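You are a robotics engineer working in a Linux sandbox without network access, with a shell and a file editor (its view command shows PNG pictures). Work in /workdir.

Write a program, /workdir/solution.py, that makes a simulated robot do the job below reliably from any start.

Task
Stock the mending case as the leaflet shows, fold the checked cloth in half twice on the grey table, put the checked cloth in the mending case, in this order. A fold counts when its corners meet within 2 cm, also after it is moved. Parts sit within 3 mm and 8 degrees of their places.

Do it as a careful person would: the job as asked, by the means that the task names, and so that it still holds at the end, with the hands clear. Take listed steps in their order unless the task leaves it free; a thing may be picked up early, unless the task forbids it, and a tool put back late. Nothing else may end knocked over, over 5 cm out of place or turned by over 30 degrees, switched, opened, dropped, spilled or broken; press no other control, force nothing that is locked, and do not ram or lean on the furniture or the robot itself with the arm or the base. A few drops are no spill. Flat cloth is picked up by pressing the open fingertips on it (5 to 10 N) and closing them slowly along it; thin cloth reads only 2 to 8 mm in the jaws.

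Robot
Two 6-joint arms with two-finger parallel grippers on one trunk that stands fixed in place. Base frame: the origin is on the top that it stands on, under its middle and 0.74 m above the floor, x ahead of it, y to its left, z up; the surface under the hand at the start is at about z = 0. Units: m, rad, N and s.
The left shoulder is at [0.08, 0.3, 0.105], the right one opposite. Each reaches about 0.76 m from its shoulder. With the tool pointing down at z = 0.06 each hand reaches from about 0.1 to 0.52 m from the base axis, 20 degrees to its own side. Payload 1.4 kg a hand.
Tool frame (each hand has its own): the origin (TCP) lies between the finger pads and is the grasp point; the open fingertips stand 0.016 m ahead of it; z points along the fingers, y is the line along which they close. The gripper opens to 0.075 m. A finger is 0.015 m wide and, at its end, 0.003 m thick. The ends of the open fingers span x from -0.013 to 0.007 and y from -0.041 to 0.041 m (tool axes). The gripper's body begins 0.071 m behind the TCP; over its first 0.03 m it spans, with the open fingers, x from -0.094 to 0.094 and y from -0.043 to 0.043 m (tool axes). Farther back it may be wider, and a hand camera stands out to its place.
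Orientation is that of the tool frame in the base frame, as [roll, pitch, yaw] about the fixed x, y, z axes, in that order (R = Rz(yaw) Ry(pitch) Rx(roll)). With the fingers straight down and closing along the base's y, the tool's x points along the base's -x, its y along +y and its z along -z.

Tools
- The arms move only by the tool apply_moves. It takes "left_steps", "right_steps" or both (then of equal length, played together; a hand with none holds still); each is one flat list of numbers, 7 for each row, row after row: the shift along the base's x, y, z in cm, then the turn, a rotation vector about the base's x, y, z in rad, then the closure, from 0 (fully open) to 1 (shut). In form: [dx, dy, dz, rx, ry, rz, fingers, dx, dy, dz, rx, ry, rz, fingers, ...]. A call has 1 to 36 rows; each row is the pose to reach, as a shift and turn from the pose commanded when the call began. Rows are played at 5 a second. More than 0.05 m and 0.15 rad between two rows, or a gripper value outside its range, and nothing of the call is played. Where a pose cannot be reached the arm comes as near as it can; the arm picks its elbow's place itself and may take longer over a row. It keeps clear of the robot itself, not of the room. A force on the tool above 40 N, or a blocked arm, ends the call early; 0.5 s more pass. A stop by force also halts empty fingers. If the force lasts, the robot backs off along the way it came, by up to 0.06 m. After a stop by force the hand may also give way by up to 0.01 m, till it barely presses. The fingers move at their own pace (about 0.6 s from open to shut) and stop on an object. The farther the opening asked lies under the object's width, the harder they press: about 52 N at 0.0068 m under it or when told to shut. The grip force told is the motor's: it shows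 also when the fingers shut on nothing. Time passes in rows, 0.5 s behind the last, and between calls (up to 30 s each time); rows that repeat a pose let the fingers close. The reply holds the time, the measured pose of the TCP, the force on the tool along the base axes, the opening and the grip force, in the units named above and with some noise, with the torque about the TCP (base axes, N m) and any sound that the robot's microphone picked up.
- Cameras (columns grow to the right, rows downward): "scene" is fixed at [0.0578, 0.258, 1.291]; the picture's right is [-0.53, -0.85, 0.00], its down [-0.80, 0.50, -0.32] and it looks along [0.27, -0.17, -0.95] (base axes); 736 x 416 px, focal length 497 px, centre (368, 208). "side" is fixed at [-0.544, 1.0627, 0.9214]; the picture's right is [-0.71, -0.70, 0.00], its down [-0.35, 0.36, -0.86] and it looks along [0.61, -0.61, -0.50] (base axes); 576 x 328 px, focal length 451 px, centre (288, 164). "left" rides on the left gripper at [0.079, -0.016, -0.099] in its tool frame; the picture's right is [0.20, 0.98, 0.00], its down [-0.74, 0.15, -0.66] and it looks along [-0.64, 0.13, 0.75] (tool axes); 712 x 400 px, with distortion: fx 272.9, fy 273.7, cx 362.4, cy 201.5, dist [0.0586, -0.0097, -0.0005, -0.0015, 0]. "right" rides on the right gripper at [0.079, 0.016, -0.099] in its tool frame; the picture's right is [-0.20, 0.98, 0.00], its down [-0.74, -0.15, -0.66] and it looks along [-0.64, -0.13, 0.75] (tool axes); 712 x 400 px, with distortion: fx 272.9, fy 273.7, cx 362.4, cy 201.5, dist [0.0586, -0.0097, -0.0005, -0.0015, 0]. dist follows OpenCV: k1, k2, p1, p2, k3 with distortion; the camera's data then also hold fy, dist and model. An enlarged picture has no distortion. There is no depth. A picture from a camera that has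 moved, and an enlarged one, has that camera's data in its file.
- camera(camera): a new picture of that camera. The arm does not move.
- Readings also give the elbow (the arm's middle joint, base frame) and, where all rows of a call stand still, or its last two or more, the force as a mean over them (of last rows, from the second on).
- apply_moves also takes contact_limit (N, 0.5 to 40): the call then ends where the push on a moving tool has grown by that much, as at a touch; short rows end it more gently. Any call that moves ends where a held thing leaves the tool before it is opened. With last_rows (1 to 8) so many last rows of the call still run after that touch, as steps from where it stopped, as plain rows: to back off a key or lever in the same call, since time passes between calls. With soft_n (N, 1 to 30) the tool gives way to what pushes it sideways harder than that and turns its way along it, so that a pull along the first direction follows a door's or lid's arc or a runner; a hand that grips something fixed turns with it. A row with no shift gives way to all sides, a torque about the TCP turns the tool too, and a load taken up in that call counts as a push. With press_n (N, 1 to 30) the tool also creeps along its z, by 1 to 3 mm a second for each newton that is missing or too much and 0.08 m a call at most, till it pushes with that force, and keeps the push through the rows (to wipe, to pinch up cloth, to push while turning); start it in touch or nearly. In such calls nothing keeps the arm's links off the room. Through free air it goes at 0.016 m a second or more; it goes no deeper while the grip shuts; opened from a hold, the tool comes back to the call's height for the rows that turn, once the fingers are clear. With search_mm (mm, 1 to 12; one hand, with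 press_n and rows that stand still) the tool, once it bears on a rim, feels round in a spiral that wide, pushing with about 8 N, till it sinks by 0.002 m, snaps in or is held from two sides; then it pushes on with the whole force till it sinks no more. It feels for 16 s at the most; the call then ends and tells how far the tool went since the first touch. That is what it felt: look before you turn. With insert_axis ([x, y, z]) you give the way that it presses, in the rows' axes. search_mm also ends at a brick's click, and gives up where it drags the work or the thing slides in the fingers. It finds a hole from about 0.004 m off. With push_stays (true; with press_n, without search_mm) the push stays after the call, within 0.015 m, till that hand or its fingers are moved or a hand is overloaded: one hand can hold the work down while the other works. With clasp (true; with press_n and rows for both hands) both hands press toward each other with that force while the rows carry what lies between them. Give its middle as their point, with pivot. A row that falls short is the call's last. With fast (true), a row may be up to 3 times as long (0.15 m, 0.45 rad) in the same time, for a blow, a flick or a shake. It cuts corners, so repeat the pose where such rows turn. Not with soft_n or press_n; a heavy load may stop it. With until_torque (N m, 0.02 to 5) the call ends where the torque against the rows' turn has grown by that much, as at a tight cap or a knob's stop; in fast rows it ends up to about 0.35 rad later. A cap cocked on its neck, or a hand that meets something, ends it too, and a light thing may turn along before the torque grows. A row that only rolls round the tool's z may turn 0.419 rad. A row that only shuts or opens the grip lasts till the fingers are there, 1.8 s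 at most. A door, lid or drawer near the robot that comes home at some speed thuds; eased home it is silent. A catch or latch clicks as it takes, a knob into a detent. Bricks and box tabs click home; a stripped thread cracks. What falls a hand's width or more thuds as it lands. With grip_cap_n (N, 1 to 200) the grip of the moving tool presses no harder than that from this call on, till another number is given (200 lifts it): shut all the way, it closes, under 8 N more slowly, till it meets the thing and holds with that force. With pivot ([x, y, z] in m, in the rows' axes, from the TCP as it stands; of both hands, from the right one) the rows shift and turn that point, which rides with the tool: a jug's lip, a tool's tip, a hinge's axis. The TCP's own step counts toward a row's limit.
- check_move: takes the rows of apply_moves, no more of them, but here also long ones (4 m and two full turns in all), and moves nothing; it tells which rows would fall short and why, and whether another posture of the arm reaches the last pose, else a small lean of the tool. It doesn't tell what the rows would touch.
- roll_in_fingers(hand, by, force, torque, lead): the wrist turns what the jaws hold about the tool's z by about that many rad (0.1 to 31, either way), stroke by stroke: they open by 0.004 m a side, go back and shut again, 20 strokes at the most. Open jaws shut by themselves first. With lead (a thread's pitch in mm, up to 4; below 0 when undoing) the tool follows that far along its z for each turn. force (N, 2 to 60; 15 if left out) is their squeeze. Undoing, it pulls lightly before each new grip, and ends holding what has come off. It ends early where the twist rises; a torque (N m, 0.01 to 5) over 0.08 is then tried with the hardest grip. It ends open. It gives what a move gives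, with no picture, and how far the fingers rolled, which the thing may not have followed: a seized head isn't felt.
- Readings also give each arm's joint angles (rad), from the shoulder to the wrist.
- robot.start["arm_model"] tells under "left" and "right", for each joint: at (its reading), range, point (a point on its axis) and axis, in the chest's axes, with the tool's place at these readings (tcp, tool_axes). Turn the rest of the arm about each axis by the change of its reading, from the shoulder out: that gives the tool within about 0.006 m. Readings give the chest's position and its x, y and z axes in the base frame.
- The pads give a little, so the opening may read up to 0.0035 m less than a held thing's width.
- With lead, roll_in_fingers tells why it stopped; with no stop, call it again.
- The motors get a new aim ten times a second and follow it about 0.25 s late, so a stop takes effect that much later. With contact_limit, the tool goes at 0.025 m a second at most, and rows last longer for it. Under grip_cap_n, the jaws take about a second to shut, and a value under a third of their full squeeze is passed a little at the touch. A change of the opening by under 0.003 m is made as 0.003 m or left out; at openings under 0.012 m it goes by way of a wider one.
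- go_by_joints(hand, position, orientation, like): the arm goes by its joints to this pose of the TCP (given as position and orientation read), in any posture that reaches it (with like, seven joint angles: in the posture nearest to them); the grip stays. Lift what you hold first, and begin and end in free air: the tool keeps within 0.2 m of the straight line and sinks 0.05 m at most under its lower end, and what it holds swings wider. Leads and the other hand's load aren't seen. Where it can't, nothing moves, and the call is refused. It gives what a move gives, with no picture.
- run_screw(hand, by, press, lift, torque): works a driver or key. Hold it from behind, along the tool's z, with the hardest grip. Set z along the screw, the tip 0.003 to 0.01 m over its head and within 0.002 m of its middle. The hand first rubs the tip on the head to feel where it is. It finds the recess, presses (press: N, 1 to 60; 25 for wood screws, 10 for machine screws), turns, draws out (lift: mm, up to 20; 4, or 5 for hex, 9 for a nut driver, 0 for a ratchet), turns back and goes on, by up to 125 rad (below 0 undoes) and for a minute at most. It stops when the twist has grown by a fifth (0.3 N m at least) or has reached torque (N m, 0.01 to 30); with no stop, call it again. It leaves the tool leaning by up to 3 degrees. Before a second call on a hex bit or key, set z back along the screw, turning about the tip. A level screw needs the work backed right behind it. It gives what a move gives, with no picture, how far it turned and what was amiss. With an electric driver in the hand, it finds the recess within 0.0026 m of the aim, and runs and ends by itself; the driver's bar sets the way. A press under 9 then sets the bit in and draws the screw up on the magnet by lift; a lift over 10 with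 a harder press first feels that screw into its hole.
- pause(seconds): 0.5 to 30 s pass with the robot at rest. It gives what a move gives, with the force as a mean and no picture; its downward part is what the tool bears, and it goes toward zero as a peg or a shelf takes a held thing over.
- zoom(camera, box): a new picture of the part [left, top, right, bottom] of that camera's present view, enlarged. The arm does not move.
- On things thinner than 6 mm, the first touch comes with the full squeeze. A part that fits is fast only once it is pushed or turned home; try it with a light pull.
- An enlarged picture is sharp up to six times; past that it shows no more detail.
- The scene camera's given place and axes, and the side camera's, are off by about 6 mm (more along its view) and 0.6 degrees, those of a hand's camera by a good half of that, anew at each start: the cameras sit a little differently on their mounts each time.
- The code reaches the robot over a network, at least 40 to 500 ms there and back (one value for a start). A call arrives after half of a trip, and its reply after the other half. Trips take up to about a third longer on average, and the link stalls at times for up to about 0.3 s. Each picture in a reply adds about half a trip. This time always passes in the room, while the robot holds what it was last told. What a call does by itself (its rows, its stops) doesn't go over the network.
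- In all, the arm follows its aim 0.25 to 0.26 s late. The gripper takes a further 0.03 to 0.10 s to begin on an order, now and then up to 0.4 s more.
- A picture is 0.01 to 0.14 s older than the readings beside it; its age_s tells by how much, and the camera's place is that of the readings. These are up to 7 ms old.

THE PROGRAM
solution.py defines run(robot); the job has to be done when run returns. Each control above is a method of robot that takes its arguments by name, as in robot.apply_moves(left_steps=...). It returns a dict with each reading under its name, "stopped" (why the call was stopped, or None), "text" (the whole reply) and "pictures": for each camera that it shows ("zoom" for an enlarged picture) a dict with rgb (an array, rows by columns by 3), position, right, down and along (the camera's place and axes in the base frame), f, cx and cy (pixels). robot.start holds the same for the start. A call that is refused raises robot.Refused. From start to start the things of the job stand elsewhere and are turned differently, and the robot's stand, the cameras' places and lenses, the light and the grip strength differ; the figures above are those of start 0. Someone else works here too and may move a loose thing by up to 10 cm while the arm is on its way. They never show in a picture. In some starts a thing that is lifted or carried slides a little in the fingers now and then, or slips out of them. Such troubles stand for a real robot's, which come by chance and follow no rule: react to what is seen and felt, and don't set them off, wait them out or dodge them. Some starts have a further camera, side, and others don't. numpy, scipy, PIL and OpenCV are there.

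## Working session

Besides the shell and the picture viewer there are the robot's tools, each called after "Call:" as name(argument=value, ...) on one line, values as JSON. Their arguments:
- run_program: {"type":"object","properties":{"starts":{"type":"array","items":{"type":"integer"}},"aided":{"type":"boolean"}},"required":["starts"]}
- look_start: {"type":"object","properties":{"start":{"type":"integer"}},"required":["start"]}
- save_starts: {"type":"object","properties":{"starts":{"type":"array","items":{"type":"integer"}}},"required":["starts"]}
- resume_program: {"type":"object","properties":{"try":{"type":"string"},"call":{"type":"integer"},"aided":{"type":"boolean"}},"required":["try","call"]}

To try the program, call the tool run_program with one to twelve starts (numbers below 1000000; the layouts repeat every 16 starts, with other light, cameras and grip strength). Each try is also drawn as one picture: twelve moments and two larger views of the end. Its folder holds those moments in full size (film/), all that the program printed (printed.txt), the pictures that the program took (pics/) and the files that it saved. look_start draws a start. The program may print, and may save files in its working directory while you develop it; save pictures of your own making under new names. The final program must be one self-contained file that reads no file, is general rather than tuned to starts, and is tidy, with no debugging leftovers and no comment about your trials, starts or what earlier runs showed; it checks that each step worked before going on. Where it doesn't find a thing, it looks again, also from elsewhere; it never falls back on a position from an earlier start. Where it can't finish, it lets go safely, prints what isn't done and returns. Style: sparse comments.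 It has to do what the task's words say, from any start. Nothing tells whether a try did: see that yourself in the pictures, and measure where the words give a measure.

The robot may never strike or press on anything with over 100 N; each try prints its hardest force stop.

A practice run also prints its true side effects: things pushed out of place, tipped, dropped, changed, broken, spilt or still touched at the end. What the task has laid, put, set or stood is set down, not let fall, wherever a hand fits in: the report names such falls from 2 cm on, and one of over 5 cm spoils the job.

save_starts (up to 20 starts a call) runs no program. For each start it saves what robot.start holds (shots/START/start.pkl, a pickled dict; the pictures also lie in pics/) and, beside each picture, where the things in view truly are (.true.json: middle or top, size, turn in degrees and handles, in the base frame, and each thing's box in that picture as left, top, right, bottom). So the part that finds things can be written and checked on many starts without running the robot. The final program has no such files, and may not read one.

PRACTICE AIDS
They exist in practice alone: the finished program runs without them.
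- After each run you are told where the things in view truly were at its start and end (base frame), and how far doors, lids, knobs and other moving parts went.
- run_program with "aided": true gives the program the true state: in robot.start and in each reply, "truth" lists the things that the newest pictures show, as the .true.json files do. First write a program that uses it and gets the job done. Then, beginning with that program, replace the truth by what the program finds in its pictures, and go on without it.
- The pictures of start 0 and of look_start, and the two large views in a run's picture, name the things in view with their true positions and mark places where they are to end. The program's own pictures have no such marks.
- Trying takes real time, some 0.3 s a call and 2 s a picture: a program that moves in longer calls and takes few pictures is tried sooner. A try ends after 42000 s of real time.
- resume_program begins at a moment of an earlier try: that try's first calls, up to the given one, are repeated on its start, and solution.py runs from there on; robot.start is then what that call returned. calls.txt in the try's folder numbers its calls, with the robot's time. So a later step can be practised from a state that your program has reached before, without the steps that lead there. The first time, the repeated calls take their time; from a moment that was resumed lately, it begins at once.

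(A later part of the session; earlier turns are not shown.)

View /workdir/v/a.png

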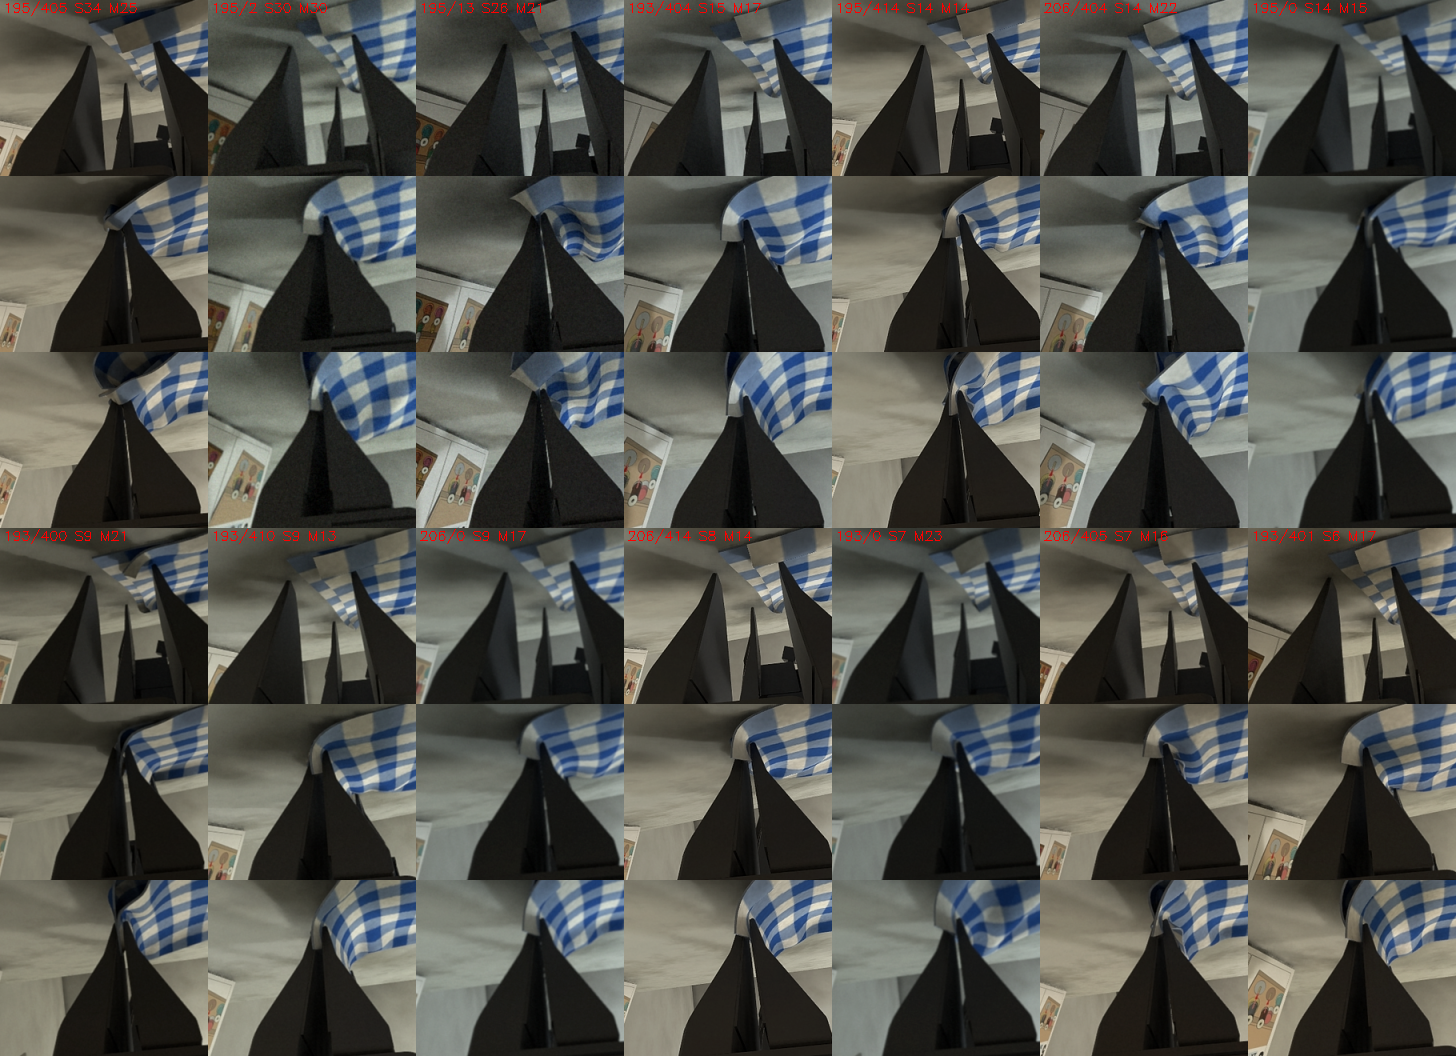

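```bash
cd /workdir && cat > t217.py <<'E'
from t193 import *
o=[]
for r in rows:
    if r['top']>=35: continue
    t=open('runs/'+r['name'].replace('/','_start')+'/log.txt').read(); t=t[t.rindex('STATE ready2'):t.index('STATE fold2')]
    n=len(re.findall('NOTE behind',t)); m=re.findall(r'held r0:(\S+) r3:(\S+) gaps (\S+) (\S+)',t)
    if not m: continue
    r0,r3=[float(x.split(',')[0]) for x in m[-1][:2]]; a=r['a'].copy(); a[:2,0]-=(-27-r['base'])
    up=float(re.findall(r'now shut \S+,\S+,(\S+)',t)[-1]); R=np.array(re.findall(r'roll (\S+) (\S+) landing (\S+)',t),float)
    cen=(a[0,0]+a[1,0]-a[2,0]-a[3,0])/2; cy=(a[0,1]+a[1,1]-a[2,1]-a[3,1])/2
    o.append((cen,cy,float(m[-1][3]),float(m[-1][2]),r['fb'],abs(r['fb']),n>1,up<7,r0,r3,R[:,1].sum(),R[1:,1].sum(),r['h']>.15,len(R))); r['A']=a
O=np.array(o,float); N='cen cy gap lgap fb afb redo low r0 r3 towed towed1 slant rounds'.split(); print(len(O),O[:,:2].mean(0),O[:,:2].std(0))
for k in range(2,len(N)): print('%-7s %.1f sd %.1f  x: r %.2f slope %.2f | y: r %.2f slope %.2f'%(N[k],O[:,k].mean(),O[:,k].std(),np.corrcoef(O[:,k],O[:,0])[0,1],np.polyfit(O[:,k],O[:,0],1)[0],np.corrcoef(O[:,k],O[:,1])[0,1],np.polyfit(O[:,k],O[:,1],1)[0]))
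A=np.array([r['A'] for r in rows if 'A' in r])
for ks in ([],['afb'],['afb','redo'],['afb','redo','low'],['afb','redo','towed1'],['afb','redo','towed1','gap']):
    Xm=np.c_[np.ones(len(O)),O[:,[N.index(k) for k in ks]]]; w=np.linalg.lstsq(Xm,O[:,0],rcond=None)[0]; B=A.copy(); B[:,:2,0]-=(Xm@w)[:,None]
    print(ks,w.round(2),'sd %.1f'%(O[:,0]-Xm@w).std(),'ok %.2f'%(M(B)<=20).mean(),'ok18 %.2f'%(M(B)<=18).mean())
B=A.copy(); B[:,:2,0]-=O[:,:1]; print('perfect x',(M(B)<=20).mean(),(M(B)<=18).mean()); B[:,:2,1]-=O[:,1:2]; print('perfect xy',(M(B)<=20).mean(),(M(B)<=18).mean())
E
python3 t217.py '18[6-9]|19[0-25]|20[67]'
```

```text
70 [ 0.6426478  -1.16361193] [5.13043381 4.1952865 ]
gap     2.5 sd 0.4  x: r -0.24 slope -3.07 | y: r 0.35 slope 3.66
lgap    2.6 sd 0.4  x: r -0.25 slope -3.64 | y: r 0.12 slope 1.40
fb      1.0 sd 5.6  x: r -0.11 slope -0.10 | y: r -0.10 slope -0.08
afb     4.6 sd 3.4  x: r -0.48 slope -0.72 | y: r 0.13 slope 0.16
redo    0.1 sd 0.3  x: r -0.39 slope -5.96 | y: r 0.04 slope 0.50
low     0.1 sd 0.3  x: r -0.00 slope -0.08 | y: r 0.05 slope 0.75
r0      13.1 sd 6.5  x: r -0.09 slope -0.08 | y: r -0.10 slope -0.07
r3      17.3 sd 5.1  x: r -0.26 slope -0.27 | y: r -0.05 slope -0.04
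towed   3.4 sd 5.7  x: r -0.35 slope -0.32 | y: r 0.01 slope 0.01
towed1  2.3 sd 4.5  x: r -0.17 slope -0.19 | y: r 0.02 slope 0.02
slant   0.6 sd 0.5  x: r 0.10 slope 1.05 | y: r -0.16 slope -1.38
rounds  3.2 sd 0.5  x: r -0.42 slope -4.18 | y: r 0.09 slope 0.77
[] [0.64] sd 5.1 ok 0.73 ok18 0.66
['afb'] [ 3.97 -0.72] sd 4.5 ok 0.76 ok18 0.69
['afb', 'redo'] [ 4.75 -0.72 -5.99] sd 4.0 ok 0.79 ok18 0.70
['afb', 'redo', 'low'] [ 4.85 -0.72 -6.09 -0.87] sd 4.0 ok 0.79 ok18 0.70
['afb', 'redo', 'towed1'] [ 4.91 -0.72 -5.79 -0.1 ] sd 4.0 ok 0.80 ok18 0.70
['afb', 'redo', 'towed1', 'gap'] [ 7.93 -0.69 -5.52 -0.1  -1.27] sd 4.0 ok 0.79 ok18 0.70
perfect x 0.8285714285714286 0.7714285714285715
perfect xy 0.8571428571428571 0.8
```

```bash
cd /workdir && head -14 src/1_geometry.py && cat > e.py <<'E'
from ed import *
f='7_cloth.py'
sub(f,"self.beside = max(self.tray[1, 3] + .15, 0) * Y","self.beside = max(self.tray[1, 3] + .15, .55 * self.tray[1, 3] + .08) * Y")
sub(f,"TILT, LANDING = .35, -.024","TILT, LANDING = .35, -.0225")
sub(f,"2, (.028, .032), (.024, .0285)","2, (.028, .030), (.024, .0288)")
sub(f,"landing = usual + .82 * np.median(shortfalls[-3:])","""# Cloth is short where the outer layer alone has slipped, so the inner one would overshoot.
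            landing = usual + min(np.median(shortfalls[-3:]) * np.array([.35, 1.25])) - .005 * self.pinched_again""")
sub(f,"""            arms = self.missed()
            if not arms:
                return
""","""            arms = self.missed()
            if not arms:
                return
            self.pinched_again |= self.rig.right in arms
""")
sub(f,"self.lags = dict.fromkeys(self.arms, 0.)","self.lags, self.pinched_again = dict.fromkeys(self.arms, 0.), False")
sub(f,"""        rig = self.rig
        for motions, ways in self.plan_slides(goal, turn):""","""        rig, part_way = self.rig, .35 * goal + .65 * place(self.sheet.frame)
        for motions, ways in chain(self.plan_slides(goal, turn), self.plan_slides(part_way, turn)):""")
E
python3 e.py; grep -n "itertools" src/*.py
```

```text
"""Stock the mending case, fold the checked cloth twice and lay it in the case."""
from contextlib import suppress
from functools import cached_property, partial
from itertools import product

import cv2
import numpy as np
from scipy.optimize import least_squares
from scipy.spatial.transform import Rotation, Slerp

PI = np.pi
X, Y, Z = np.eye(3)


src/1_geometry.py:4:from itertools import product
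```

```bash
cd /workdir && sed -i 's/^from itertools import product/from itertools import chain, product/' src/1_geometry.py && python3 bx.py x/var.py x/c20.py && python3 -u mock.py 2 | grep -v TIGHT | head -6 | cut -c1-200; python3 build.py final && python3 lint.py 126; cp solution.py old/solution_208.py; cp -r src old/src_v25; cat src/8_run.py
```

```text
2813 lines
== 2
17 28s  slide [0.3    0.0378 0.    ] -0.2 left right [0.29 0.11 0.29 0.16] [ 0.29 -0.13  0.25 -0.07] expect sheet [302.  31.] 0.03 [340. 340.] 0.93
70 154s  slide [0.28   0.0178 0.    ] -1.5708 left right [0.32 0.17 0.4  0.02] [ 0.32 -0.07  0.16  0.02] expect sheet [283.  18.] -1.50 [166. 333.] 1.00
130 298s  slide [ 0.3782 -0.0928  0.    ] -1.5572 right [ 0.38  0.03  0.4  -0.14] expect sheet [380. -89.] -1.50 [166. 166.] 1.00
137 312s  TROUBLE the folded cloth is not where it was seen [('persist', 2643), ('stow', 2616), ('draw_in', 2587), ('pinch_peak', 2548)]
144 321s  TROUBLE the folded cloth is not where it was seen [('persist', 2643), ('stow', 2616), ('draw_in', 2587), ('pinch_peak', 2548)]
2593 lines
dev? 2593 print('Not done: ' + '; '.join(faults) if faults else 'Done.')


# ----------------------------------------------------------------- the job

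def run(robot):
    rig = Rig(robot)
    ahead, faults = ['stock the case', 'fold the cloth twice', 'put the cloth in the case'], []
    try:
        learn_room(rig)
        faults += Stocker(rig).stock_all()
        ahead.pop(0)
        folder = Folder(rig)
        save_state(folder, rig, 'stocked')  #D
        for step in (folder.fold_twice, folder.stow):
            folder.persist(step)
            ahead.pop(0)
        if folder.sheet.folds() != 2:
            faults.append('the cloth has not stayed folded')
    except SETBACKS as trouble:
        faults.append(f'{", ".join(ahead)} ({trouble})')
    dev('END', faults)  #D
    print('Not done: ' + '; '.join(faults) if faults else 'Done.')
```

Call:
run_program(starts=[612,613,614,615,616,617,618,619,620,621,622,623])

```text
start 612: the program ran to its end; ended at 967 s after 641 calls; force stops 0; side effects: none; picture: runs/208_start612/film.png
truly, at the start (base frame, m): cotton spool middle [0.238, -0.55, 0.017], turned -22.0 degrees; cotton spool middle [0.297, -0.564, 0.017], turned -26.0 degrees; cotton spool middle [0.179, -0.671, 0.017], turned -90.0 degrees; cotton spool middle [0.074, -0.525, 0.017], turned -172.0 degrees; cotton spool middle [0.421, -0.557, 0.017], turned 168.0 degrees; pin pot middle [0.36, -0.617, 0.013], turned -133.0 degrees; thimble middle [0.366, -0.712, 0.011], turned -142.0 degrees; needle tube middle [0.007, -0.447, 0.031], turned -57.0 degrees; tape measure middle [0.113, -0.59, 0.008], turned 7.0 degrees; checked cloth middle [0.284, -0.082, 0.001], its own corners [[0.092, 0.068, 0.002], [0.136, -0.263, 0.001], [0.466, -0.226, 0.001], [0.423, 0.105, 0.001]], 100% lying open; grey table top [0.298, -0.17, 0.0], turned -90.0 degrees; mending case top [0.391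, -0.392, 0.005], turned -90.0 degrees; mending case middle [0.348, -0.392, 0.017], turned -90.0 degrees; mending kit leaflet middle [0.611, -0.083, 0.143], turned -89.0 degrees
truly, at the end (base frame, m): cotton spool middle [0.211, -0.302, 0.028], turned 106.0 degrees; cotton spool middle [0.211, -0.347, 0.028], turned 93.0 degrees; cotton spool middle [0.21, -0.392, 0.028], turned -65.0 degrees; cotton spool middle [0.211, -0.436, 0.028], turned -102.0 degrees; cotton spool middle [0.211, -0.482, 0.028], turned 147.0 degrees; pin pot middle [0.252, -0.408, 0.018], turned -89.0 degrees; thimble middle [0.253, -0.303, 0.022], turned -99.0 degrees; needle tube middle [0.253, -0.35, 0.036], turned 64.0 degrees; tape measure middle [0.252, -0.477, 0.013], turned 84.0 degrees; checked cloth middle [0.412, -0.415, 0.01], its own corners [[0.336, -0.339, 0.019], [0.332, -0.34, 0.006], [0.332, -0.331, 0.008], [0.337, -0.331, 0.018]], 27% lying open; grey table top [0.298, -0.17, 0.0], turned -90.0 degrees; mending case top [0.391, -0.392, 0.005], turned -90.0 degrees; mending case middle [0.348, -0.392, 0.017], turned -90.0 degrees
Done.

start 613: the program ran to its end; ended at 1045 s after 744 calls; force stops 0; side effects: none; picture: runs/208_start613/film.png
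truly, at the start (base frame, m): cotton spool middle [0.391, -0.34, 0.017], turned 119.0 degrees; cotton spool middle [0.42, -0.41, 0.017], turned 96.0 degrees; cotton spool middle [0.271, -0.38, 0.017], turned 52.0 degrees; cotton spool middle [0.318, -0.478, 0.017], turned -21.0 degrees; cotton spool middle [0.153, -0.262, 0.017], turned 86.0 degrees; pin pot middle [0.335, -0.321, 0.013], turned 126.0 degrees; thimble middle [0.583, -0.333, 0.011], turned 71.0 degrees; needle tube middle [0.445, -0.316, 0.031], turned 153.0 degrees; tape measure middle [0.223, -0.44, 0.008], turned 131.0 degrees; checked cloth middle [0.365, 0.21, 0.001], its own corners [[0.146, 0.317, 0.002], [0.257, 0.003, 0.001], [0.572, 0.107, 0.001], [0.461, 0.422, 0.001]], 100% lying open; grey table top [0.348, 0.08, 0.0], turned -90.0 degrees; mending case top [0.441, -0.142, 0.005], turned -90.0 degrees; mending case middle [0.398, -0.142, 0.017], turned -90.0 degrees; mending kit leaflet middle [0.662, 0.301, 0.143], turned -94.0 degrees
truly, at the end (base frame, m): cotton spool middle [0.261, -0.052, 0.028], turned -157.0 degrees; cotton spool middle [0.261, -0.096, 0.028], turned -176.0 degrees; cotton spool middle [0.261, -0.142, 0.028], turned 62.0 degrees; cotton spool middle [0.262, -0.187, 0.028], turned -17.0 degrees; cotton spool middle [0.261, -0.231, 0.028], turned 173.0 degrees; pin pot middle [0.302, -0.158, 0.018], turned 138.0 degrees; thimble middle [0.303, -0.051, 0.022], turned 112.0 degrees; needle tube middle [0.303, -0.1, 0.036], turned -165.0 degrees; tape measure middle [0.303, -0.226, 0.013], turned -176.0 degrees; checked cloth middle [0.451, -0.142, 0.01], its own corners [[0.395, -0.049, 0.022], [0.391, -0.051, 0.006], [0.398, -0.044, 0.007], [0.393, -0.048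, 0.02]], 27% lying open; grey table top [0.348, 0.08, 0.0], turned -90.0 degrees; mending case top [0.441, -0.142, 0.005], turned -90.0 degrees; mending case middle [0.398, -0.142, 0.017], turned -90.0 degrees
Done.

start 614: the program ran to its end; ended at 955 s after 670 calls; force stops 0; side effects: none; picture: runs/208_start614/film.png
truly, at the start (base frame, m): cotton spool middle [0.381, -0.362, 0.017], turned -148.0 degrees; cotton spool middle [0.199, -0.219, 0.017], turned 176.0 degrees; cotton spool middle [0.358, -0.48, 0.017], turned -150.0 degrees; cotton spool middle [0.137, -0.377, 0.017], turned 28.0 degrees; cotton spool middle [0.444, -0.449, 0.017], turned 179.0 degrees; pin pot middle [0.237, -0.303, 0.013], turned 19.0 degrees; thimble middle [0.129, -0.243, 0.011], turned -41.0 degrees; needle tube middle [0.496, -0.3, 0.031], turned -67.0 degrees; tape measure middle [0.555, -0.318, 0.008], turned -37.0 degrees; checked cloth middle [0.4, 0.235, 0.001], its own corners [[0.222, 0.401, 0.002], [0.237, 0.067, 0.001], [0.569, 0.076, 0.001], [0.554, 0.409, 0.001]], 100% lying open; grey table top [0.348, 0.08, 0.0], turned -90.0 degrees; mending case top [0.441, -0.142, 0.005], turned -90.0 degrees; mending case middle [0.398, -0.142, 0.017], turned -90.0 degrees; mending kit leaflet middle [0.666, 0.253, 0.143], turned -89.0 degrees
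truly, at the end (base frame, m): cotton spool middle [0.261, -0.052, 0.028], turned -58.0 degrees; cotton spool middle [0.261, -0.097, 0.028], turned -115.0 degrees; cotton spool middle [0.261, -0.142, 0.028], turned -162.0 degrees; cotton spool middle [0.261, -0.187, 0.028], turned 42.0 degrees; cotton spool middle [0.261, -0.232, 0.028], turned -140.0 degrees; pin pot middle [0.303, -0.157, 0.018], turned 56.0 degrees; thimble middle [0.303, -0.052, 0.022], turned 97.0 degrees; needle tube middle [0.303, -0.1, 0.036], turned -27.0 degrees; tape measure middle [0.302, -0.226, 0.013], turned -34.0 degrees; checked cloth middle [0.448, -0.144, 0.01], its own corners [[0.37, -0.071, 0.017], [0.366, -0.07, 0.006], [0.368, -0.061, 0.006], [0.371, -0.062, 0.016]], 27% lying open; grey table top [0.348, 0.08, 0.0], turned -90.0 degrees; mending case top [0.441, -0.142, 0.005], turned -90.0 degrees; mending case middle [0.398, -0.142, 0.017], turned -90.0 degrees; mending kit leaflet middle [0.666, 0.253, 0.143], turned -89.0 degrees
Done.

start 615: the program ran to its end; ended at 1145 s after 659 calls; force stops 0; side effects: none; picture: runs/208_start615/film.png
truly, at the start (base frame, m): cotton spool middle [0.441, -0.6, 0.017], turned -95.0 degrees; cotton spool middle [0.147, -0.521, 0.017], turned 120.0 degrees; cotton spool middle [0.236, -0.677, 0.017], turned 146.0 degrees; cotton spool middle [0.244, -0.601, 0.017], turned -98.0 degrees; cotton spool middle [0.414, -0.747, 0.017], turned 89.0 degrees; pin pot middle [0.501, -0.676, 0.013], turned -132.0 degrees; thimble middle [0.056, -0.623, 0.011], turned -115.0 degrees; needle tube middle [0.384, -0.668, 0.031], turned -120.0 degrees; tape measure middle [0.061, -0.472, 0.008], turned 27.0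 degrees; checked cloth middle [0.305, -0.073, 0.001], its own corners [[0.126, 0.091, 0.002], [0.143, -0.242, 0.001], [0.476, -0.231, 0.001], [0.458, 0.102, 0.001]], 100% lying open; grey table top [0.298, -0.17, 0.0], turned -90.0 degrees; mending case top [0.391, -0.392, 0.005], turned -90.0 degrees; mending case middle [0.348, -0.392, 0.017], turned -90.0 degrees; mending kit leaflet middle [0.61, -0.077, 0.143], turned -88.0 degrees
truly, at the end (base frame, m): cotton spool middle [0.212, -0.302, 0.028], turned -11.0 degrees; cotton spool middle [0.211, -0.347, 0.028], turned 106.0 degrees; cotton spool middle [0.211, -0.392, 0.028], turned 136.0 degrees; cotton spool middle [0.211, -0.437, 0.028], turned -125.0 degrees; cotton spool middle [0.211, -0.482, 0.028], turned 159.0 degrees; pin pot middle [0.253, -0.408, 0.018], turned -74.0 degrees; thimble middle [0.253, -0.301, 0.022], turned -70.0 degrees; needle tube middle [0.253, -0.35, 0.036], turned -101.0 degrees; tape measure middle [0.252, -0.475, 0.013], turned -1.0 degrees; checked cloth middle [0.409, -0.406, 0.01], its own corners [[0.341, -0.321, 0.018], [0.339, -0.323, 0.006], [0.34, -0.314, 0.007], [0.341, -0.315, 0.018]], 27% lying open; grey table top [0.298, -0.17, 0.0], turned -90.0 degrees; mending case top [0.391, -0.392, 0.005], turned -90.0 degrees; mending kit leaflet middle [0.61, -0.077, 0.143], turned -88.0 degrees
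Done.

start 616: the program ran to its end; ended at 1233 s after 785 calls; force stops 0; side effects: none; picture: runs/208_start616/film.png
truly, at the start (base frame, m): cotton spool middle [0.224, -0.436, 0.017], turned 161.0 degrees; cotton spool middle [0.141, -0.548, 0.017], turned 29.0 degrees; cotton spool middle [0.245, -0.538, 0.017], turned 99.0 degrees; cotton spool middle [0.599, -0.375, 0.017], turned 159.0 degrees; cotton spool middle [0.349, -0.529, 0.017], turned -36.0 degrees; pin pot middle [0.399, -0.422, 0.013], turned 82.0 degrees; thimble middle [0.494, -0.403, 0.011], turned -43.0 degrees; needle tube middle [0.197, -0.478, 0.031], turned 24.0 degrees; tape measure middle [0.031, -0.447, 0.008], turned 172.0 degrees; checked cloth middle [0.335, 0.129, 0.001], its own corners [[0.145, 0.28, 0.002], [0.186, -0.051, 0.001], [0.516, -0.016, 0.001], [0.475, 0.315, 0.001]], 100% lying open; grey table top [0.298, -0.02, 0.0], turned -90.0 degrees; mending case top [0.391, -0.242, 0.005], turned -90.0 degrees; mending kit leaflet middle [0.611, 0.156, 0.143], turned -86.0 degrees; mending case middle [0.348, -0.242, 0.017], turned -90.0 degrees
truly, at the end (base frame, m): cotton spool middle [0.211, -0.151, 0.028], turned -84.0 degrees; cotton spool middle [0.212, -0.197, 0.028], turned 121.0 degrees; cotton spool middle [0.211, -0.242, 0.028], turned 144.0 degrees; cotton spool middle [0.211, -0.287, 0.028], turned 96.0 degrees; cotton spool middle [0.211, -0.332, 0.028], turned 34.0 degrees; pin pot middle [0.253, -0.258, 0.018], turned 105.0 degrees; thimble middle [0.253, -0.152, 0.022], turned 0.0 degrees; needle tube middle [0.253, -0.2, 0.036], turned 110.0 degrees; tape measure middle [0.251, -0.325, 0.013], turned -71.0 degrees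; checked cloth middle [0.397, -0.248, 0.01], its own corners [[0.314, -0.177, 0.018], [0.316, -0.175, 0.006], [0.316, -0.169, 0.007], [0.316, -0.169, 0.015]], 27% lying open; grey table top [0.298, -0.02, 0.0], turned -90.0 degrees; mending case top [0.391, -0.242, 0.005], turned -90.0 degrees; mending case middle [0.348, -0.242, 0.017], turned -90.0 degrees; mending kit leaflet middle [0.611, 0.156, 0.143], turned -86.0 degrees
Done.

start 617: the program ran to its end; ended at 919 s after 662 calls; force stops 0; side effects: none; picture: runs/208_start617/film.png
truly, at the start (base frame, m): cotton spool middle [0.367, -0.557, 0.017], turned -92.0 degrees; cotton spool middle [0.422, -0.606, 0.017], turned 103.0 degrees; cotton spool middle [0.454, -0.67, 0.017], turned 170.0 degrees; cotton spool middle [0.14, -0.508, 0.017], turned 2.0 degrees; cotton spool middle [0.188, -0.489, 0.017], turned 12.0 degrees; pin pot middle [0.661, -0.443, 0.013], turned 84.0 degrees; thimble middle [0.395, -0.515, 0.011], turned 91.0 degrees; needle tube middle [0.45, -0.559, 0.031], turned -173.0 degrees; tape measure middle [0.298, -0.525, 0.008], turned -175.0 degrees; checked cloth middle [0.336, 0.042, 0.001], its own corners [[0.105, 0.118, 0.002], [0.256, -0.179, 0.001], [0.555, -0.034, 0.001], [0.404, 0.264, 0.001]], 100% lying open; grey table top [0.348, -0.12, 0.0], turned -90.0 degrees; mending case top [0.441, -0.342, 0.005], turned -90.0 degrees; mending kit leaflet middle [0.66, 0.069, 0.143], turned -92.0 degrees; mending case middle [0.398, -0.342, 0.017], turned -90.0 degrees
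truly, at the end (base frame, m): cotton spool middle [0.262, -0.252, 0.028], turned -51.0 degrees; cotton spool middle [0.261, -0.297, 0.028], turned -140.0 degrees; cotton spool middle [0.262, -0.342, 0.028], turned 169.0 degrees; cotton spool middle [0.262, -0.387, 0.028], turned 80.0 degrees; cotton spool middle [0.261, -0.432, 0.028], turned 29.0 degrees; pin pot middle [0.303, -0.359, 0.018], turned 71.0 degrees; thimble middle [0.303, -0.251, 0.022], turned 50.0 degrees; needle tube middle [0.303, -0.3, 0.036], turned -140.0 degrees; tape measure middle [0.303, -0.426, 0.013], turned -143.0 degrees; checked cloth middle [0.45, -0.341, 0.01], its own corners [[0.362, -0.28, 0.013], [0.373, -0.276, 0.006], [0.364, -0.275, 0.006], [0.37, -0.253, 0.02]], 28% lying open; grey table top [0.348, -0.12, 0.0], turned -90.0 degrees; mending case top [0.441, -0.342, 0.005], turned -90.0 degrees; mending kit leaflet middle [0.66, 0.069, 0.143], turned -92.0 degrees; mending case middle [0.398, -0.342, 0.017], turned -90.0 degrees
Done.

start 618: the program ran to its end; ended at 1042 s after 705 calls; force stops 0; side effects: none; picture: runs/208_start618/film.png
truly, at the start (base frame, m): cotton spool middle [0.123, -0.439, 0.017], turned -124.0 degrees; cotton spool middle [0.41, -0.429, 0.017], turned -116.0 degrees; cotton spool middle [0.235, -0.405, 0.017], turned 1.0 degrees; cotton spool middle [0.623, -0.323, 0.017], turned -165.0 degrees; cotton spool middle [0.309, -0.442, 0.017], turned -82.0 degrees; pin pot middle [0.337, -0.519, 0.013], turned -90.0 degrees; thimble middle [0.503, -0.441, 0.011], turned 87.0 degrees; needle tube middle [0.338, -0.589, 0.031], turned 54.0 degrees; tape measure middle [0.554, -0.508, 0.008], turned -115.0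 degrees; checked cloth middle [0.332, 0.099, 0.001], its own corners [[0.164, 0.275, 0.002], [0.159, -0.059, 0.001], [0.492, -0.07, 0.001], [0.496, 0.264, 0.001]], 100% lying open; grey table top [0.348, -0.02, 0.0], turned -90.0 degrees; mending case top [0.441, -0.242, 0.005], turned -90.0 degrees; mending kit leaflet middle [0.666, 0.09, 0.143], turned -88.0 degrees; mending case middle [0.398, -0.242, 0.017], turned -90.0 degrees
truly, at the end (base frame, m): cotton spool middle [0.264, -0.157, 0.028], turned 52.0 degrees; cotton spool middle [0.262, -0.202, 0.028], turned -29.0 degrees; cotton spool middle [0.261, -0.248, 0.028], turned 23.0 degrees; cotton spool middle [0.26, -0.293, 0.028], turned -100.0 degrees; cotton spool middle [0.258, -0.337, 0.028], turned -62.0 degrees; pin pot middle [0.301, -0.265, 0.018], turned -67.0 degrees; thimble middle [0.306, -0.159, 0.022], turned 152.0 degrees; needle tube middle [0.304, -0.207, 0.036], turned 49.0 degrees; tape measure middle [0.299, -0.332, 0.013], turned -37.0 degrees; checked cloth middle [0.446, -0.252, 0.009], its own corners [[0.36, -0.183, 0.02], [0.378, -0.17, 0.006], [0.374, -0.166, 0.006], [0.367, -0.166, 0.02]], 28% lying open; grey table top [0.348, -0.02, 0.0], turned -90.0 degrees; mending case top [0.441, -0.254, 0.005], turned -92.0 degrees; mending case middle [0.398, -0.252, 0.017], turned -92.0 degrees
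Done.

start 619: the program ran to its end; ended at 1266 s after 735 calls; force stops 0; side effects: none; picture: runs/208_start619/film.png
truly, at the start (base frame, m): cotton spool middle [0.531, -0.618, 0.017], turned 7.0 degrees; cotton spool middle [0.054, -0.442, 0.017], turned -139.0 degrees; cotton spool middle [0.25, -0.578, 0.017], turned -179.0 degrees; cotton spool middle [0.106, -0.578, 0.017], turned 72.0 degrees; cotton spool middle [0.043, -0.569, 0.017], turned -162.0 degrees; pin pot middle [0.345, -0.66, 0.013], turned -10.0 degrees; thimble middle [0.105, -0.484, 0.011], turned 62.0 degrees; needle tube middle [0.322, -0.599, 0.031], turned 141.0 degrees; tape measure middle [0.41, -0.603, 0.008], turned 149.0 degrees; checked cloth middle [0.322, -0.073, 0.001], its own corners [[0.147, 0.096, 0.002], [0.156, -0.238, 0.001], [0.489, -0.235, 0.001], [0.479, 0.099, 0.001]], 100% lying open; grey table top [0.298, -0.17, 0.0], turned -90.0 degrees; mending case top [0.391, -0.392, 0.005], turned -90.0 degrees; mending case middle [0.348, -0.392, 0.017], turned -90.0 degrees; mending kit leaflet middle [0.611, -0.036, 0.143], turned -88.0 degrees
truly, at the end (base frame, m): cotton spool middle [0.211, -0.302, 0.028], turned -25.0 degrees; cotton spool middle [0.212, -0.347, 0.028], turned 54.0 degrees; cotton spool middle [0.211, -0.392, 0.028], turned 130.0 degrees; cotton spool middle [0.211, -0.437, 0.028], turned 64.0 degrees; cotton spool middle [0.211, -0.482, 0.028], turned -88.0 degrees; pin pot middle [0.252, -0.408, 0.018], turned 27.0 degrees; thimble middle [0.253, -0.302, 0.022], turned 141.0 degrees; needle tube middle [0.253, -0.35, 0.036], turned 176.0 degrees; tape measure middle [0.251, -0.475, 0.013], turned 9.0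 degrees; checked cloth middle [0.399, -0.398, 0.009], its own corners [[0.325, -0.327, 0.018], [0.318, -0.317, 0.006], [0.319, -0.309, 0.007], [0.323, -0.322, 0.017]], 28% lying open; grey table top [0.298, -0.17, 0.0], turned -90.0 degrees; mending case top [0.391, -0.392, 0.005], turned -90.0 degrees; mending kit leaflet middle [0.611, -0.036, 0.143], turned -88.0 degrees
Done.

start 620: the program ran to its end; ended at 1543 s after 998 calls; force stops 0; side effects: none; picture: runs/208_start620/film.png
truly, at the start (base frame, m): cotton spool middle [0.262, -0.296, 0.017], turned -46.0 degrees; cotton spool middle [0.373, -0.397, 0.017], turned -142.0 degrees; cotton spool middle [0.131, -0.433, 0.017], turned -128.0 degrees; cotton spool middle [0.579, -0.356, 0.017], turned -25.0 degrees; cotton spool middle [0.436, -0.303, 0.017], turned 135.0 degrees; pin pot middle [0.485, -0.388, 0.013], turned 57.0 degrees; thimble middle [0.306, -0.489, 0.011], turned -143.0 degrees; needle tube middle [0.636, -0.378, 0.031], turned 104.0 degrees; tape measure middle [0.141, -0.214, 0.008], turned 153.0 degrees; checked cloth middle [0.353, 0.18, 0.001], its own corners [[0.157, 0.325, 0.002], [0.21, -0.005, 0.001], [0.539, 0.041, 0.001], [0.487, 0.37, 0.001]], 100% lying open; grey table top [0.348, 0.08, 0.0], turned -90.0 degrees; mending case top [0.441, -0.142, 0.005], turned -90.0 degrees; mending case middle [0.398, -0.142, 0.017], turned -90.0 degrees; mending kit leaflet middle [0.664, 0.196, 0.143], turned -93.0 degrees
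truly, at the end (base frame, m): cotton spool middle [0.261, -0.052, 0.028], turned 31.0 degrees; cotton spool middle [0.261, -0.097, 0.028], turned -57.0 degrees; cotton spool middle [0.261, -0.141, 0.028], turned -124.0 degrees; cotton spool middle [0.261, -0.187, 0.028], turned -15.0 degrees; cotton spool middle [0.261, -0.232, 0.028], turned 152.0 degrees; pin pot middle [0.303, -0.157, 0.018], turned 69.0 degrees; thimble middle [0.303, -0.052, 0.022], turned -13.0 degrees; needle tube middle [0.303, -0.1, 0.036], turned 150.0 degrees; tape measure middle [0.302, -0.226, 0.013], turned 152.0 degrees; checked cloth middle [0.437, -0.147, 0.01], its own corners [[0.349, -0.07, 0.019], [0.366, -0.064, 0.007], [0.371, -0.063, 0.008], [0.354, -0.07, 0.013]], 27% lying open; grey table top [0.348, 0.08, 0.0], turned -90.0 degrees; mending case top [0.441, -0.142, 0.005], turned -90.0 degrees; mending case middle [0.398, -0.142, 0.017], turned -90.0 degrees
Done.

start 621: the program ran to its end; ended at 1101 s after 642 calls; force stops 0; side effects: none; picture: runs/208_start621/film.png
truly, at the start (base frame, m): cotton spool middle [0.056, -0.473, 0.017], turned -27.0 degrees; cotton spool middle [0.288, -0.62, 0.017], turned 107.0 degrees; cotton spool middle [0.468, -0.498, 0.017], turned 150.0 degrees; cotton spool middle [0.14, -0.47, 0.017], turned 128.0 degrees; cotton spool middle [0.198, -0.545, 0.017], turned -156.0 degrees; pin pot middle [0.396, -0.567, 0.013], turned 113.0 degrees; thimble middle [0.585, -0.343, 0.011], turned 150.0 degrees; needle tube middle [0.487, -0.581, 0.031], turned -117.0 degrees; tape measure middle [0.256, -0.475, 0.008], turned 70.0 degrees; checked cloth middle [0.334, 0.066, 0.001], its own corners [[0.168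, 0.244, 0.002], [0.159, -0.089, 0.001], [0.491, -0.105, 0.001], [0.5, 0.229, 0.001]], 100% lying open; grey table top [0.298, -0.07, 0.0], turned -90.0 degrees; mending case top [0.391, -0.292, 0.005], turned -90.0 degrees; mending kit leaflet middle [0.613, 0.055, 0.143], turned -87.0 degrees
truly, at the end (base frame, m): cotton spool middle [0.211, -0.202, 0.028], turned 87.0 degrees; cotton spool middle [0.211, -0.246, 0.028], turned 158.0 degrees; cotton spool middle [0.212, -0.292, 0.028], turned 110.0 degrees; cotton spool middle [0.211, -0.337, 0.028], turned 112.0 degrees; cotton spool middle [0.211, -0.382, 0.028], turned -85.0 degrees; pin pot middle [0.253, -0.308, 0.018], turned 146.0 degrees; thimble middle [0.254, -0.202, 0.022], turned 172.0 degrees; needle tube middle [0.254, -0.25, 0.036], turned -87.0 degrees; tape measure middle [0.253, -0.375, 0.013], turned 103.0 degrees; checked cloth middle [0.396, -0.292, 0.009], its own corners [[0.324, -0.225, 0.017], [0.318, -0.209, 0.006], [0.32, -0.201, 0.007], [0.319, -0.214, 0.02]], 28% lying open; grey table top [0.298, -0.07, 0.0], turned -90.0 degrees; mending case top [0.391, -0.292, 0.005], turned -90.0 degrees
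Done.

start 622: the program ran to its end; ended at 1139 s after 688 calls; force stops 0; side effects: none; picture: runs/208_start622/film.png
truly, at the start (base frame, m): cotton spool middle [0.465, -0.314, 0.017], turned 29.0 degrees; cotton spool middle [0.592, -0.308, 0.017], turned -33.0 degrees; cotton spool middle [0.27, -0.454, 0.017], turned 60.0 degrees; cotton spool middle [0.146, -0.342, 0.017], turned 137.0 degrees; cotton spool middle [0.273, -0.372, 0.017], turned 65.0 degrees; pin pot middle [0.342, -0.43, 0.013], turned 57.0 degrees; thimble middle [0.162, -0.124, 0.011], turned 9.0 degrees; tape measure middle [0.331, -0.327, 0.008], turned -177.0 degrees; checked cloth middle [0.369, 0.211, 0.001], its own corners [[0.194, 0.38, 0.002], [0.203, 0.046, 0.001], [0.536, 0.049, 0.001], [0.526, 0.383, 0.001]], 100% lying open; grey table top [0.348, 0.08, 0.0], turned -90.0 degrees; mending case top [0.441, -0.142, 0.005], turned -90.0 degrees; mending case middle [0.398, -0.142, 0.017], turned -90.0 degrees; mending kit leaflet middle [0.674, 0.284, 0.143], turned -91.0 degrees
truly, at the end (base frame, m): cotton spool middle [0.261, -0.052, 0.028], turned 107.0 degrees; cotton spool middle [0.261, -0.098, 0.028], turned 38.0 degrees; cotton spool middle [0.262, -0.142, 0.028], turned 74.0 degrees; cotton spool middle [0.262, -0.187, 0.028], turned -147.0 degrees; cotton spool middle [0.261, -0.232, 0.028], turned 102.0 degrees; pin pot middle [0.301, -0.158, 0.018], turned 80.0 degrees; thimble middle [0.303, -0.052, 0.022], turned -51.0 degrees; needle tube middle [0.303, -0.1, 0.036], turned 35.0 degrees; tape measure middle [0.303, -0.226, 0.013], turned -159.0 degrees; checked cloth middle [0.452, -0.161, 0.01], its own corners [[0.364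, -0.099, 0.016], [0.366, -0.089, 0.006], [0.371, -0.083, 0.006], [0.363, -0.093, 0.013]], 27% lying open; grey table top [0.348, 0.08, 0.0], turned -90.0 degrees; mending case top [0.441, -0.142, 0.005], turned -90.0 degrees; mending case middle [0.398, -0.142, 0.017], turned -90.0 degrees
Done.

start 623: the program ran to its end; ended at 1033 s after 700 calls; force stops 0; side effects: none; picture: runs/208_start623/film.png
truly, at the start (base frame, m): cotton spool middle [0.34, -0.462, 0.017], turned 42.0 degrees; cotton spool middle [0.438, -0.356, 0.017], turned 110.0 degrees; cotton spool middle [0.577, -0.315, 0.017], turned -36.0 degrees; cotton spool middle [0.215, -0.371, 0.017], turned 172.0 degrees; pin pot middle [0.191, -0.281, 0.013], turned -2.0 degrees; thimble middle [0.186, -0.18, 0.011], turned -105.0 degrees; needle tube middle [0.269, -0.467, 0.031], turned -115.0 degrees; tape measure middle [0.149, -0.461, 0.008], turned -81.0 degrees; checked cloth middle [0.335, 0.195, 0.001], its own corners [[0.136, 0.335, 0.002], [0.197, 0.007, 0.001], [0.525, 0.061, 0.001], [0.464, 0.389, 0.001]], 100% lying open; grey table top [0.348, 0.08, 0.0], turned -90.0 degrees; mending case top [0.441, -0.142, 0.005], turned -90.0 degrees; mending case middle [0.398, -0.142, 0.017], turned -90.0 degrees; mending kit leaflet middle [0.659, 0.2, 0.143], turned -88.0 degrees
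truly, at the end (base frame, m): cotton spool middle [0.261, -0.051, 0.028], turned 144.0 degrees; cotton spool middle [0.26, -0.097, 0.028], turned -177.0 degrees; cotton spool middle [0.261, -0.142, 0.028], turned -21.0 degrees; cotton spool middle [0.261, -0.186, 0.028], turned -133.0 degrees; cotton spool middle [0.261, -0.232, 0.028], turned 114.0 degrees; pin pot middle [0.301, -0.157, 0.018], turned 27.0 degrees; thimble middle [0.303, -0.051, 0.022], turned -11.0 degrees; needle tube middle [0.303, -0.1, 0.036], turned -59.0 degrees; tape measure middle [0.301, -0.226, 0.013], turned -81.0 degrees; checked cloth middle [0.456, -0.145, 0.009], its own corners [[0.373, -0.071, 0.017], [0.388, -0.063, 0.006], [0.39, -0.054, 0.007], [0.398, -0.051, 0.019]], 28% lying open; grey table top [0.348, 0.08, 0.0], turned -90.0 degrees; mending case top [0.441, -0.142, 0.005], turned -90.0 degrees; mending case middle [0.398, -0.142, 0.017], turned -90.0 degrees; mending kit leaflet middle [0.659, 0.2, 0.143], turned -88.0 degrees
Done.
```

```bash
cd /workdir && cat >> finals.txt <<'E'
208/612 336 -339 19 332 -340 6 332 -331 8 337 -331 18
208/613 395 -49 22 391 -51 6 398 -44 7 393 -48 20
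208/614 370 -71 17 366 -70 6 368 -61 6 371 -62 16
208/615 341 -321 18 339 -323 6 340 -314 7 341 -315 18
208/616 314 -177 18 316 -175 6 316 -169 7 316 -169 15
208/617 362 -280 13 373 -276 6 364 -275 6 370 -253 20
208/618 360 -183 20 378 -170 6 374 -166 6 367 -166 20
208/619 325 -327 18 318 -317 6 319 -309 7 323 -322 17
208/620 349 -70 19 366 -64 7 371 -63 8 354 -70 13
208/621 324 -225 17 318 -209 6 320 -201 7 319 -214 20
208/622 364 -99 16 366 -89 6 371 -83 6 363 -93 13
208/623 373 -71 17 388 -63 6 390 -54 7 398 -51 19
E
python3 score.py 208; cat t175.py; cat t177.py
```

```text
208/612 3D 15.8 flat 10.3 | 01 14 32 11 03 8 12 9 02 14 13 16 | c0-c1 [ 4.  1. 13.] c3-c2 [ 5.  0. 10.] c2-c1 [0. 9. 2.] OK
208/613 3D 16.6 flat 9.9 | 01 17 32 14 03 3 12 10 02 16 13 14 | c0-c1 [ 4.  2. 16.] c3-c2 [-5. -4. 13.] c2-c1 [7. 7. 1.] OK
208/614 3D 15.0 flat 10.2 | 01 12 32 10 03 9 12 9 02 15 13 14 | c0-c1 [ 4. -1. 11.] c3-c2 [ 3. -1. 10.] c2-c1 [2. 9. 0.] OK
208/615 3D 14.6 flat 9.1 | 01 12 32 11 03 6 12 9 02 13 13 15 | c0-c1 [ 2.  2. 12.] c3-c2 [ 1. -1. 11.] c2-c1 [1. 9. 1.] OK
208/616 3D 13.7 flat 8.2 | 01 12 32 8 03 9 12 6 02 14 13 11 | c0-c1 [-2. -2. 12.] c3-c2 [0. 0. 8.] c2-c1 [0. 6. 1.] OK
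208/617 3D 29.0 flat 28.2 | 01 14 32 27 03 29 12 9 02 9 13 27 | c0-c1 [-11.  -4.   7.] c3-c2 [ 6. 22. 14.] c2-c1 [-9.  1.  0.] FAIL
208/618 3D 26.2 flat 22.2 | 01 26 32 16 03 18 12 6 02 26 13 18 | c0-c1 [-18. -13.  14.] c3-c2 [-7.  0. 14.] c2-c1 [-4.  4.  0.] FAIL
208/619 3D 21.9 flat 19.0 | 01 17 32 17 03 5 12 8 02 22 13 13 | c0-c1 [  7. -10.  12.] c3-c2 [  4. -13.  10.] c2-c1 [1. 8. 1.] FAIL
208/620 3D 25.6 flat 23.1 | 01 22 32 19 03 8 12 5 02 26 13 15 | c0-c1 [-17.  -6.  12.] c3-c2 [-17.  -7.   5.] c2-c1 [5. 1. 1.] FAIL
208/621 3D 26.3 flat 24.3 | 01 20 32 18 03 12 12 8 02 26 13 15 | c0-c1 [  6. -16.  11.] c3-c2 [ -1. -13.  13.] c2-c1 [2. 8. 1.] FAIL
208/622 3D 20.1 flat 17.5 | 01 14 32 15 03 7 12 8 02 20 13 9 | c0-c1 [ -2. -10.  10.] c3-c2 [ -8. -10.   7.] c2-c1 [5. 6. 0.] FAIL
208/623 3D 32.1 flat 32.0 | 01 20 32 15 03 32 12 9 02 26 13 20 | c0-c1 [-15.  -8.  11.] c3-c2 [ 8.  3. 12.] c2-c1 [2. 9. 1.] FAIL
"""final-build runs: right camera during fold 2 (before pinch, peek, first look, last pull, after stroke)"""
import sys,glob,cv2,json,numpy as np
rows=[]
def pics(run):
    fs=sorted(glob.glob(f'runs/{run.replace("/","_start")}/pics/*_zoom.png'),key=lambda f:int(f.split('/')[-1].split('_')[0]))
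    J=[json.load(open(f[:-4]+'.json')) for f in fs]
    R=[(f,j) for f,j in zip(fs,J) if j['f']<330 and j['position'][2]<.33 and j['along'][1]>.75][-12:]
    k=max(i for i,(f,j) in enumerate(R) if j['position'][0]>.36 and i<len(R)-3)
    return [r[0] for r in R[k-1:]]
if __name__=='__main__':
  for run in sys.argv[1:]:
    P=pics(run); ims=[]
    for f in (P[0],P[1],P[2],P[-2],P[-1]):
        im=cv2.imread(f)[40:250,110:480]; im=cv2.resize(np.clip(im*(200/np.percentile(im,98)),0,255).astype(np.uint8),(360,204)); cv2.putText(im,run+' '+f.split('/')[-1][:3],(5,14),0,.45,(0,255,255),1); ims.append(im)
    rows.append(np.hstack(ims))
  cv2.imwrite('v/a.png',np.vstack(rows))
"""final-build runs: right camera before the pinch and at the peek"""
import sys,glob,cv2,json,numpy as np,re
cells=[]
for d in sorted(glob.glob(f'runs/{sys.argv[1]}_*')):
    fs=sorted(glob.glob(d+'/pics/*_zoom.png'),key=lambda f:int(f.split('/')[-1].split('_')[0]))[-70:]
    J=[json.load(open(f[:-4]+'.json')) for f in fs]
    R=[(f,j) for f,j in zip(fs,J) if j['f']<330 and j['position'][2]<.33 and j['along'][1]>.75]
    N=[int(f.split('/')[-1].split('_')[0]) for f,j in R]
    k=[i for i in range(len(R)-2) if N[i+2]-N[i]==2][0]
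    ims=[]
    for f,box in ((R[k-3][0],(40,220,280,460)),(R[k-2][0],(60,240,260,440))):
        im=cv2.imread(f)[box[0]:box[1],box[2]:box[3]]; ims.append(cv2.resize(np.clip(im*(200/np.percentile(im,98)),0,255).astype(np.uint8),(225,225)))
    im=np.hstack(ims); cv2.putText(im,d[5:]+f' {N[k-3]}',(5,14),0,.45,(0,255,255),1); cells.append(im)
    C=[l.split() for l in open(d+'/calls.txt') if l[0].isdigit()]; z=[i for i,c in enumerate(C) if c[3]=='zoom']
    i=z[fs.index(R[k-3][0])-len(fs)]; print(d,np.diff([float(c[1]) for c in C[i-1:i+9]]).round(1))
cv2.imwrite('v/a.png',np.vstack([np.hstack(cells[i:i+4]) for i in range(0,len(cells),4)]))
```

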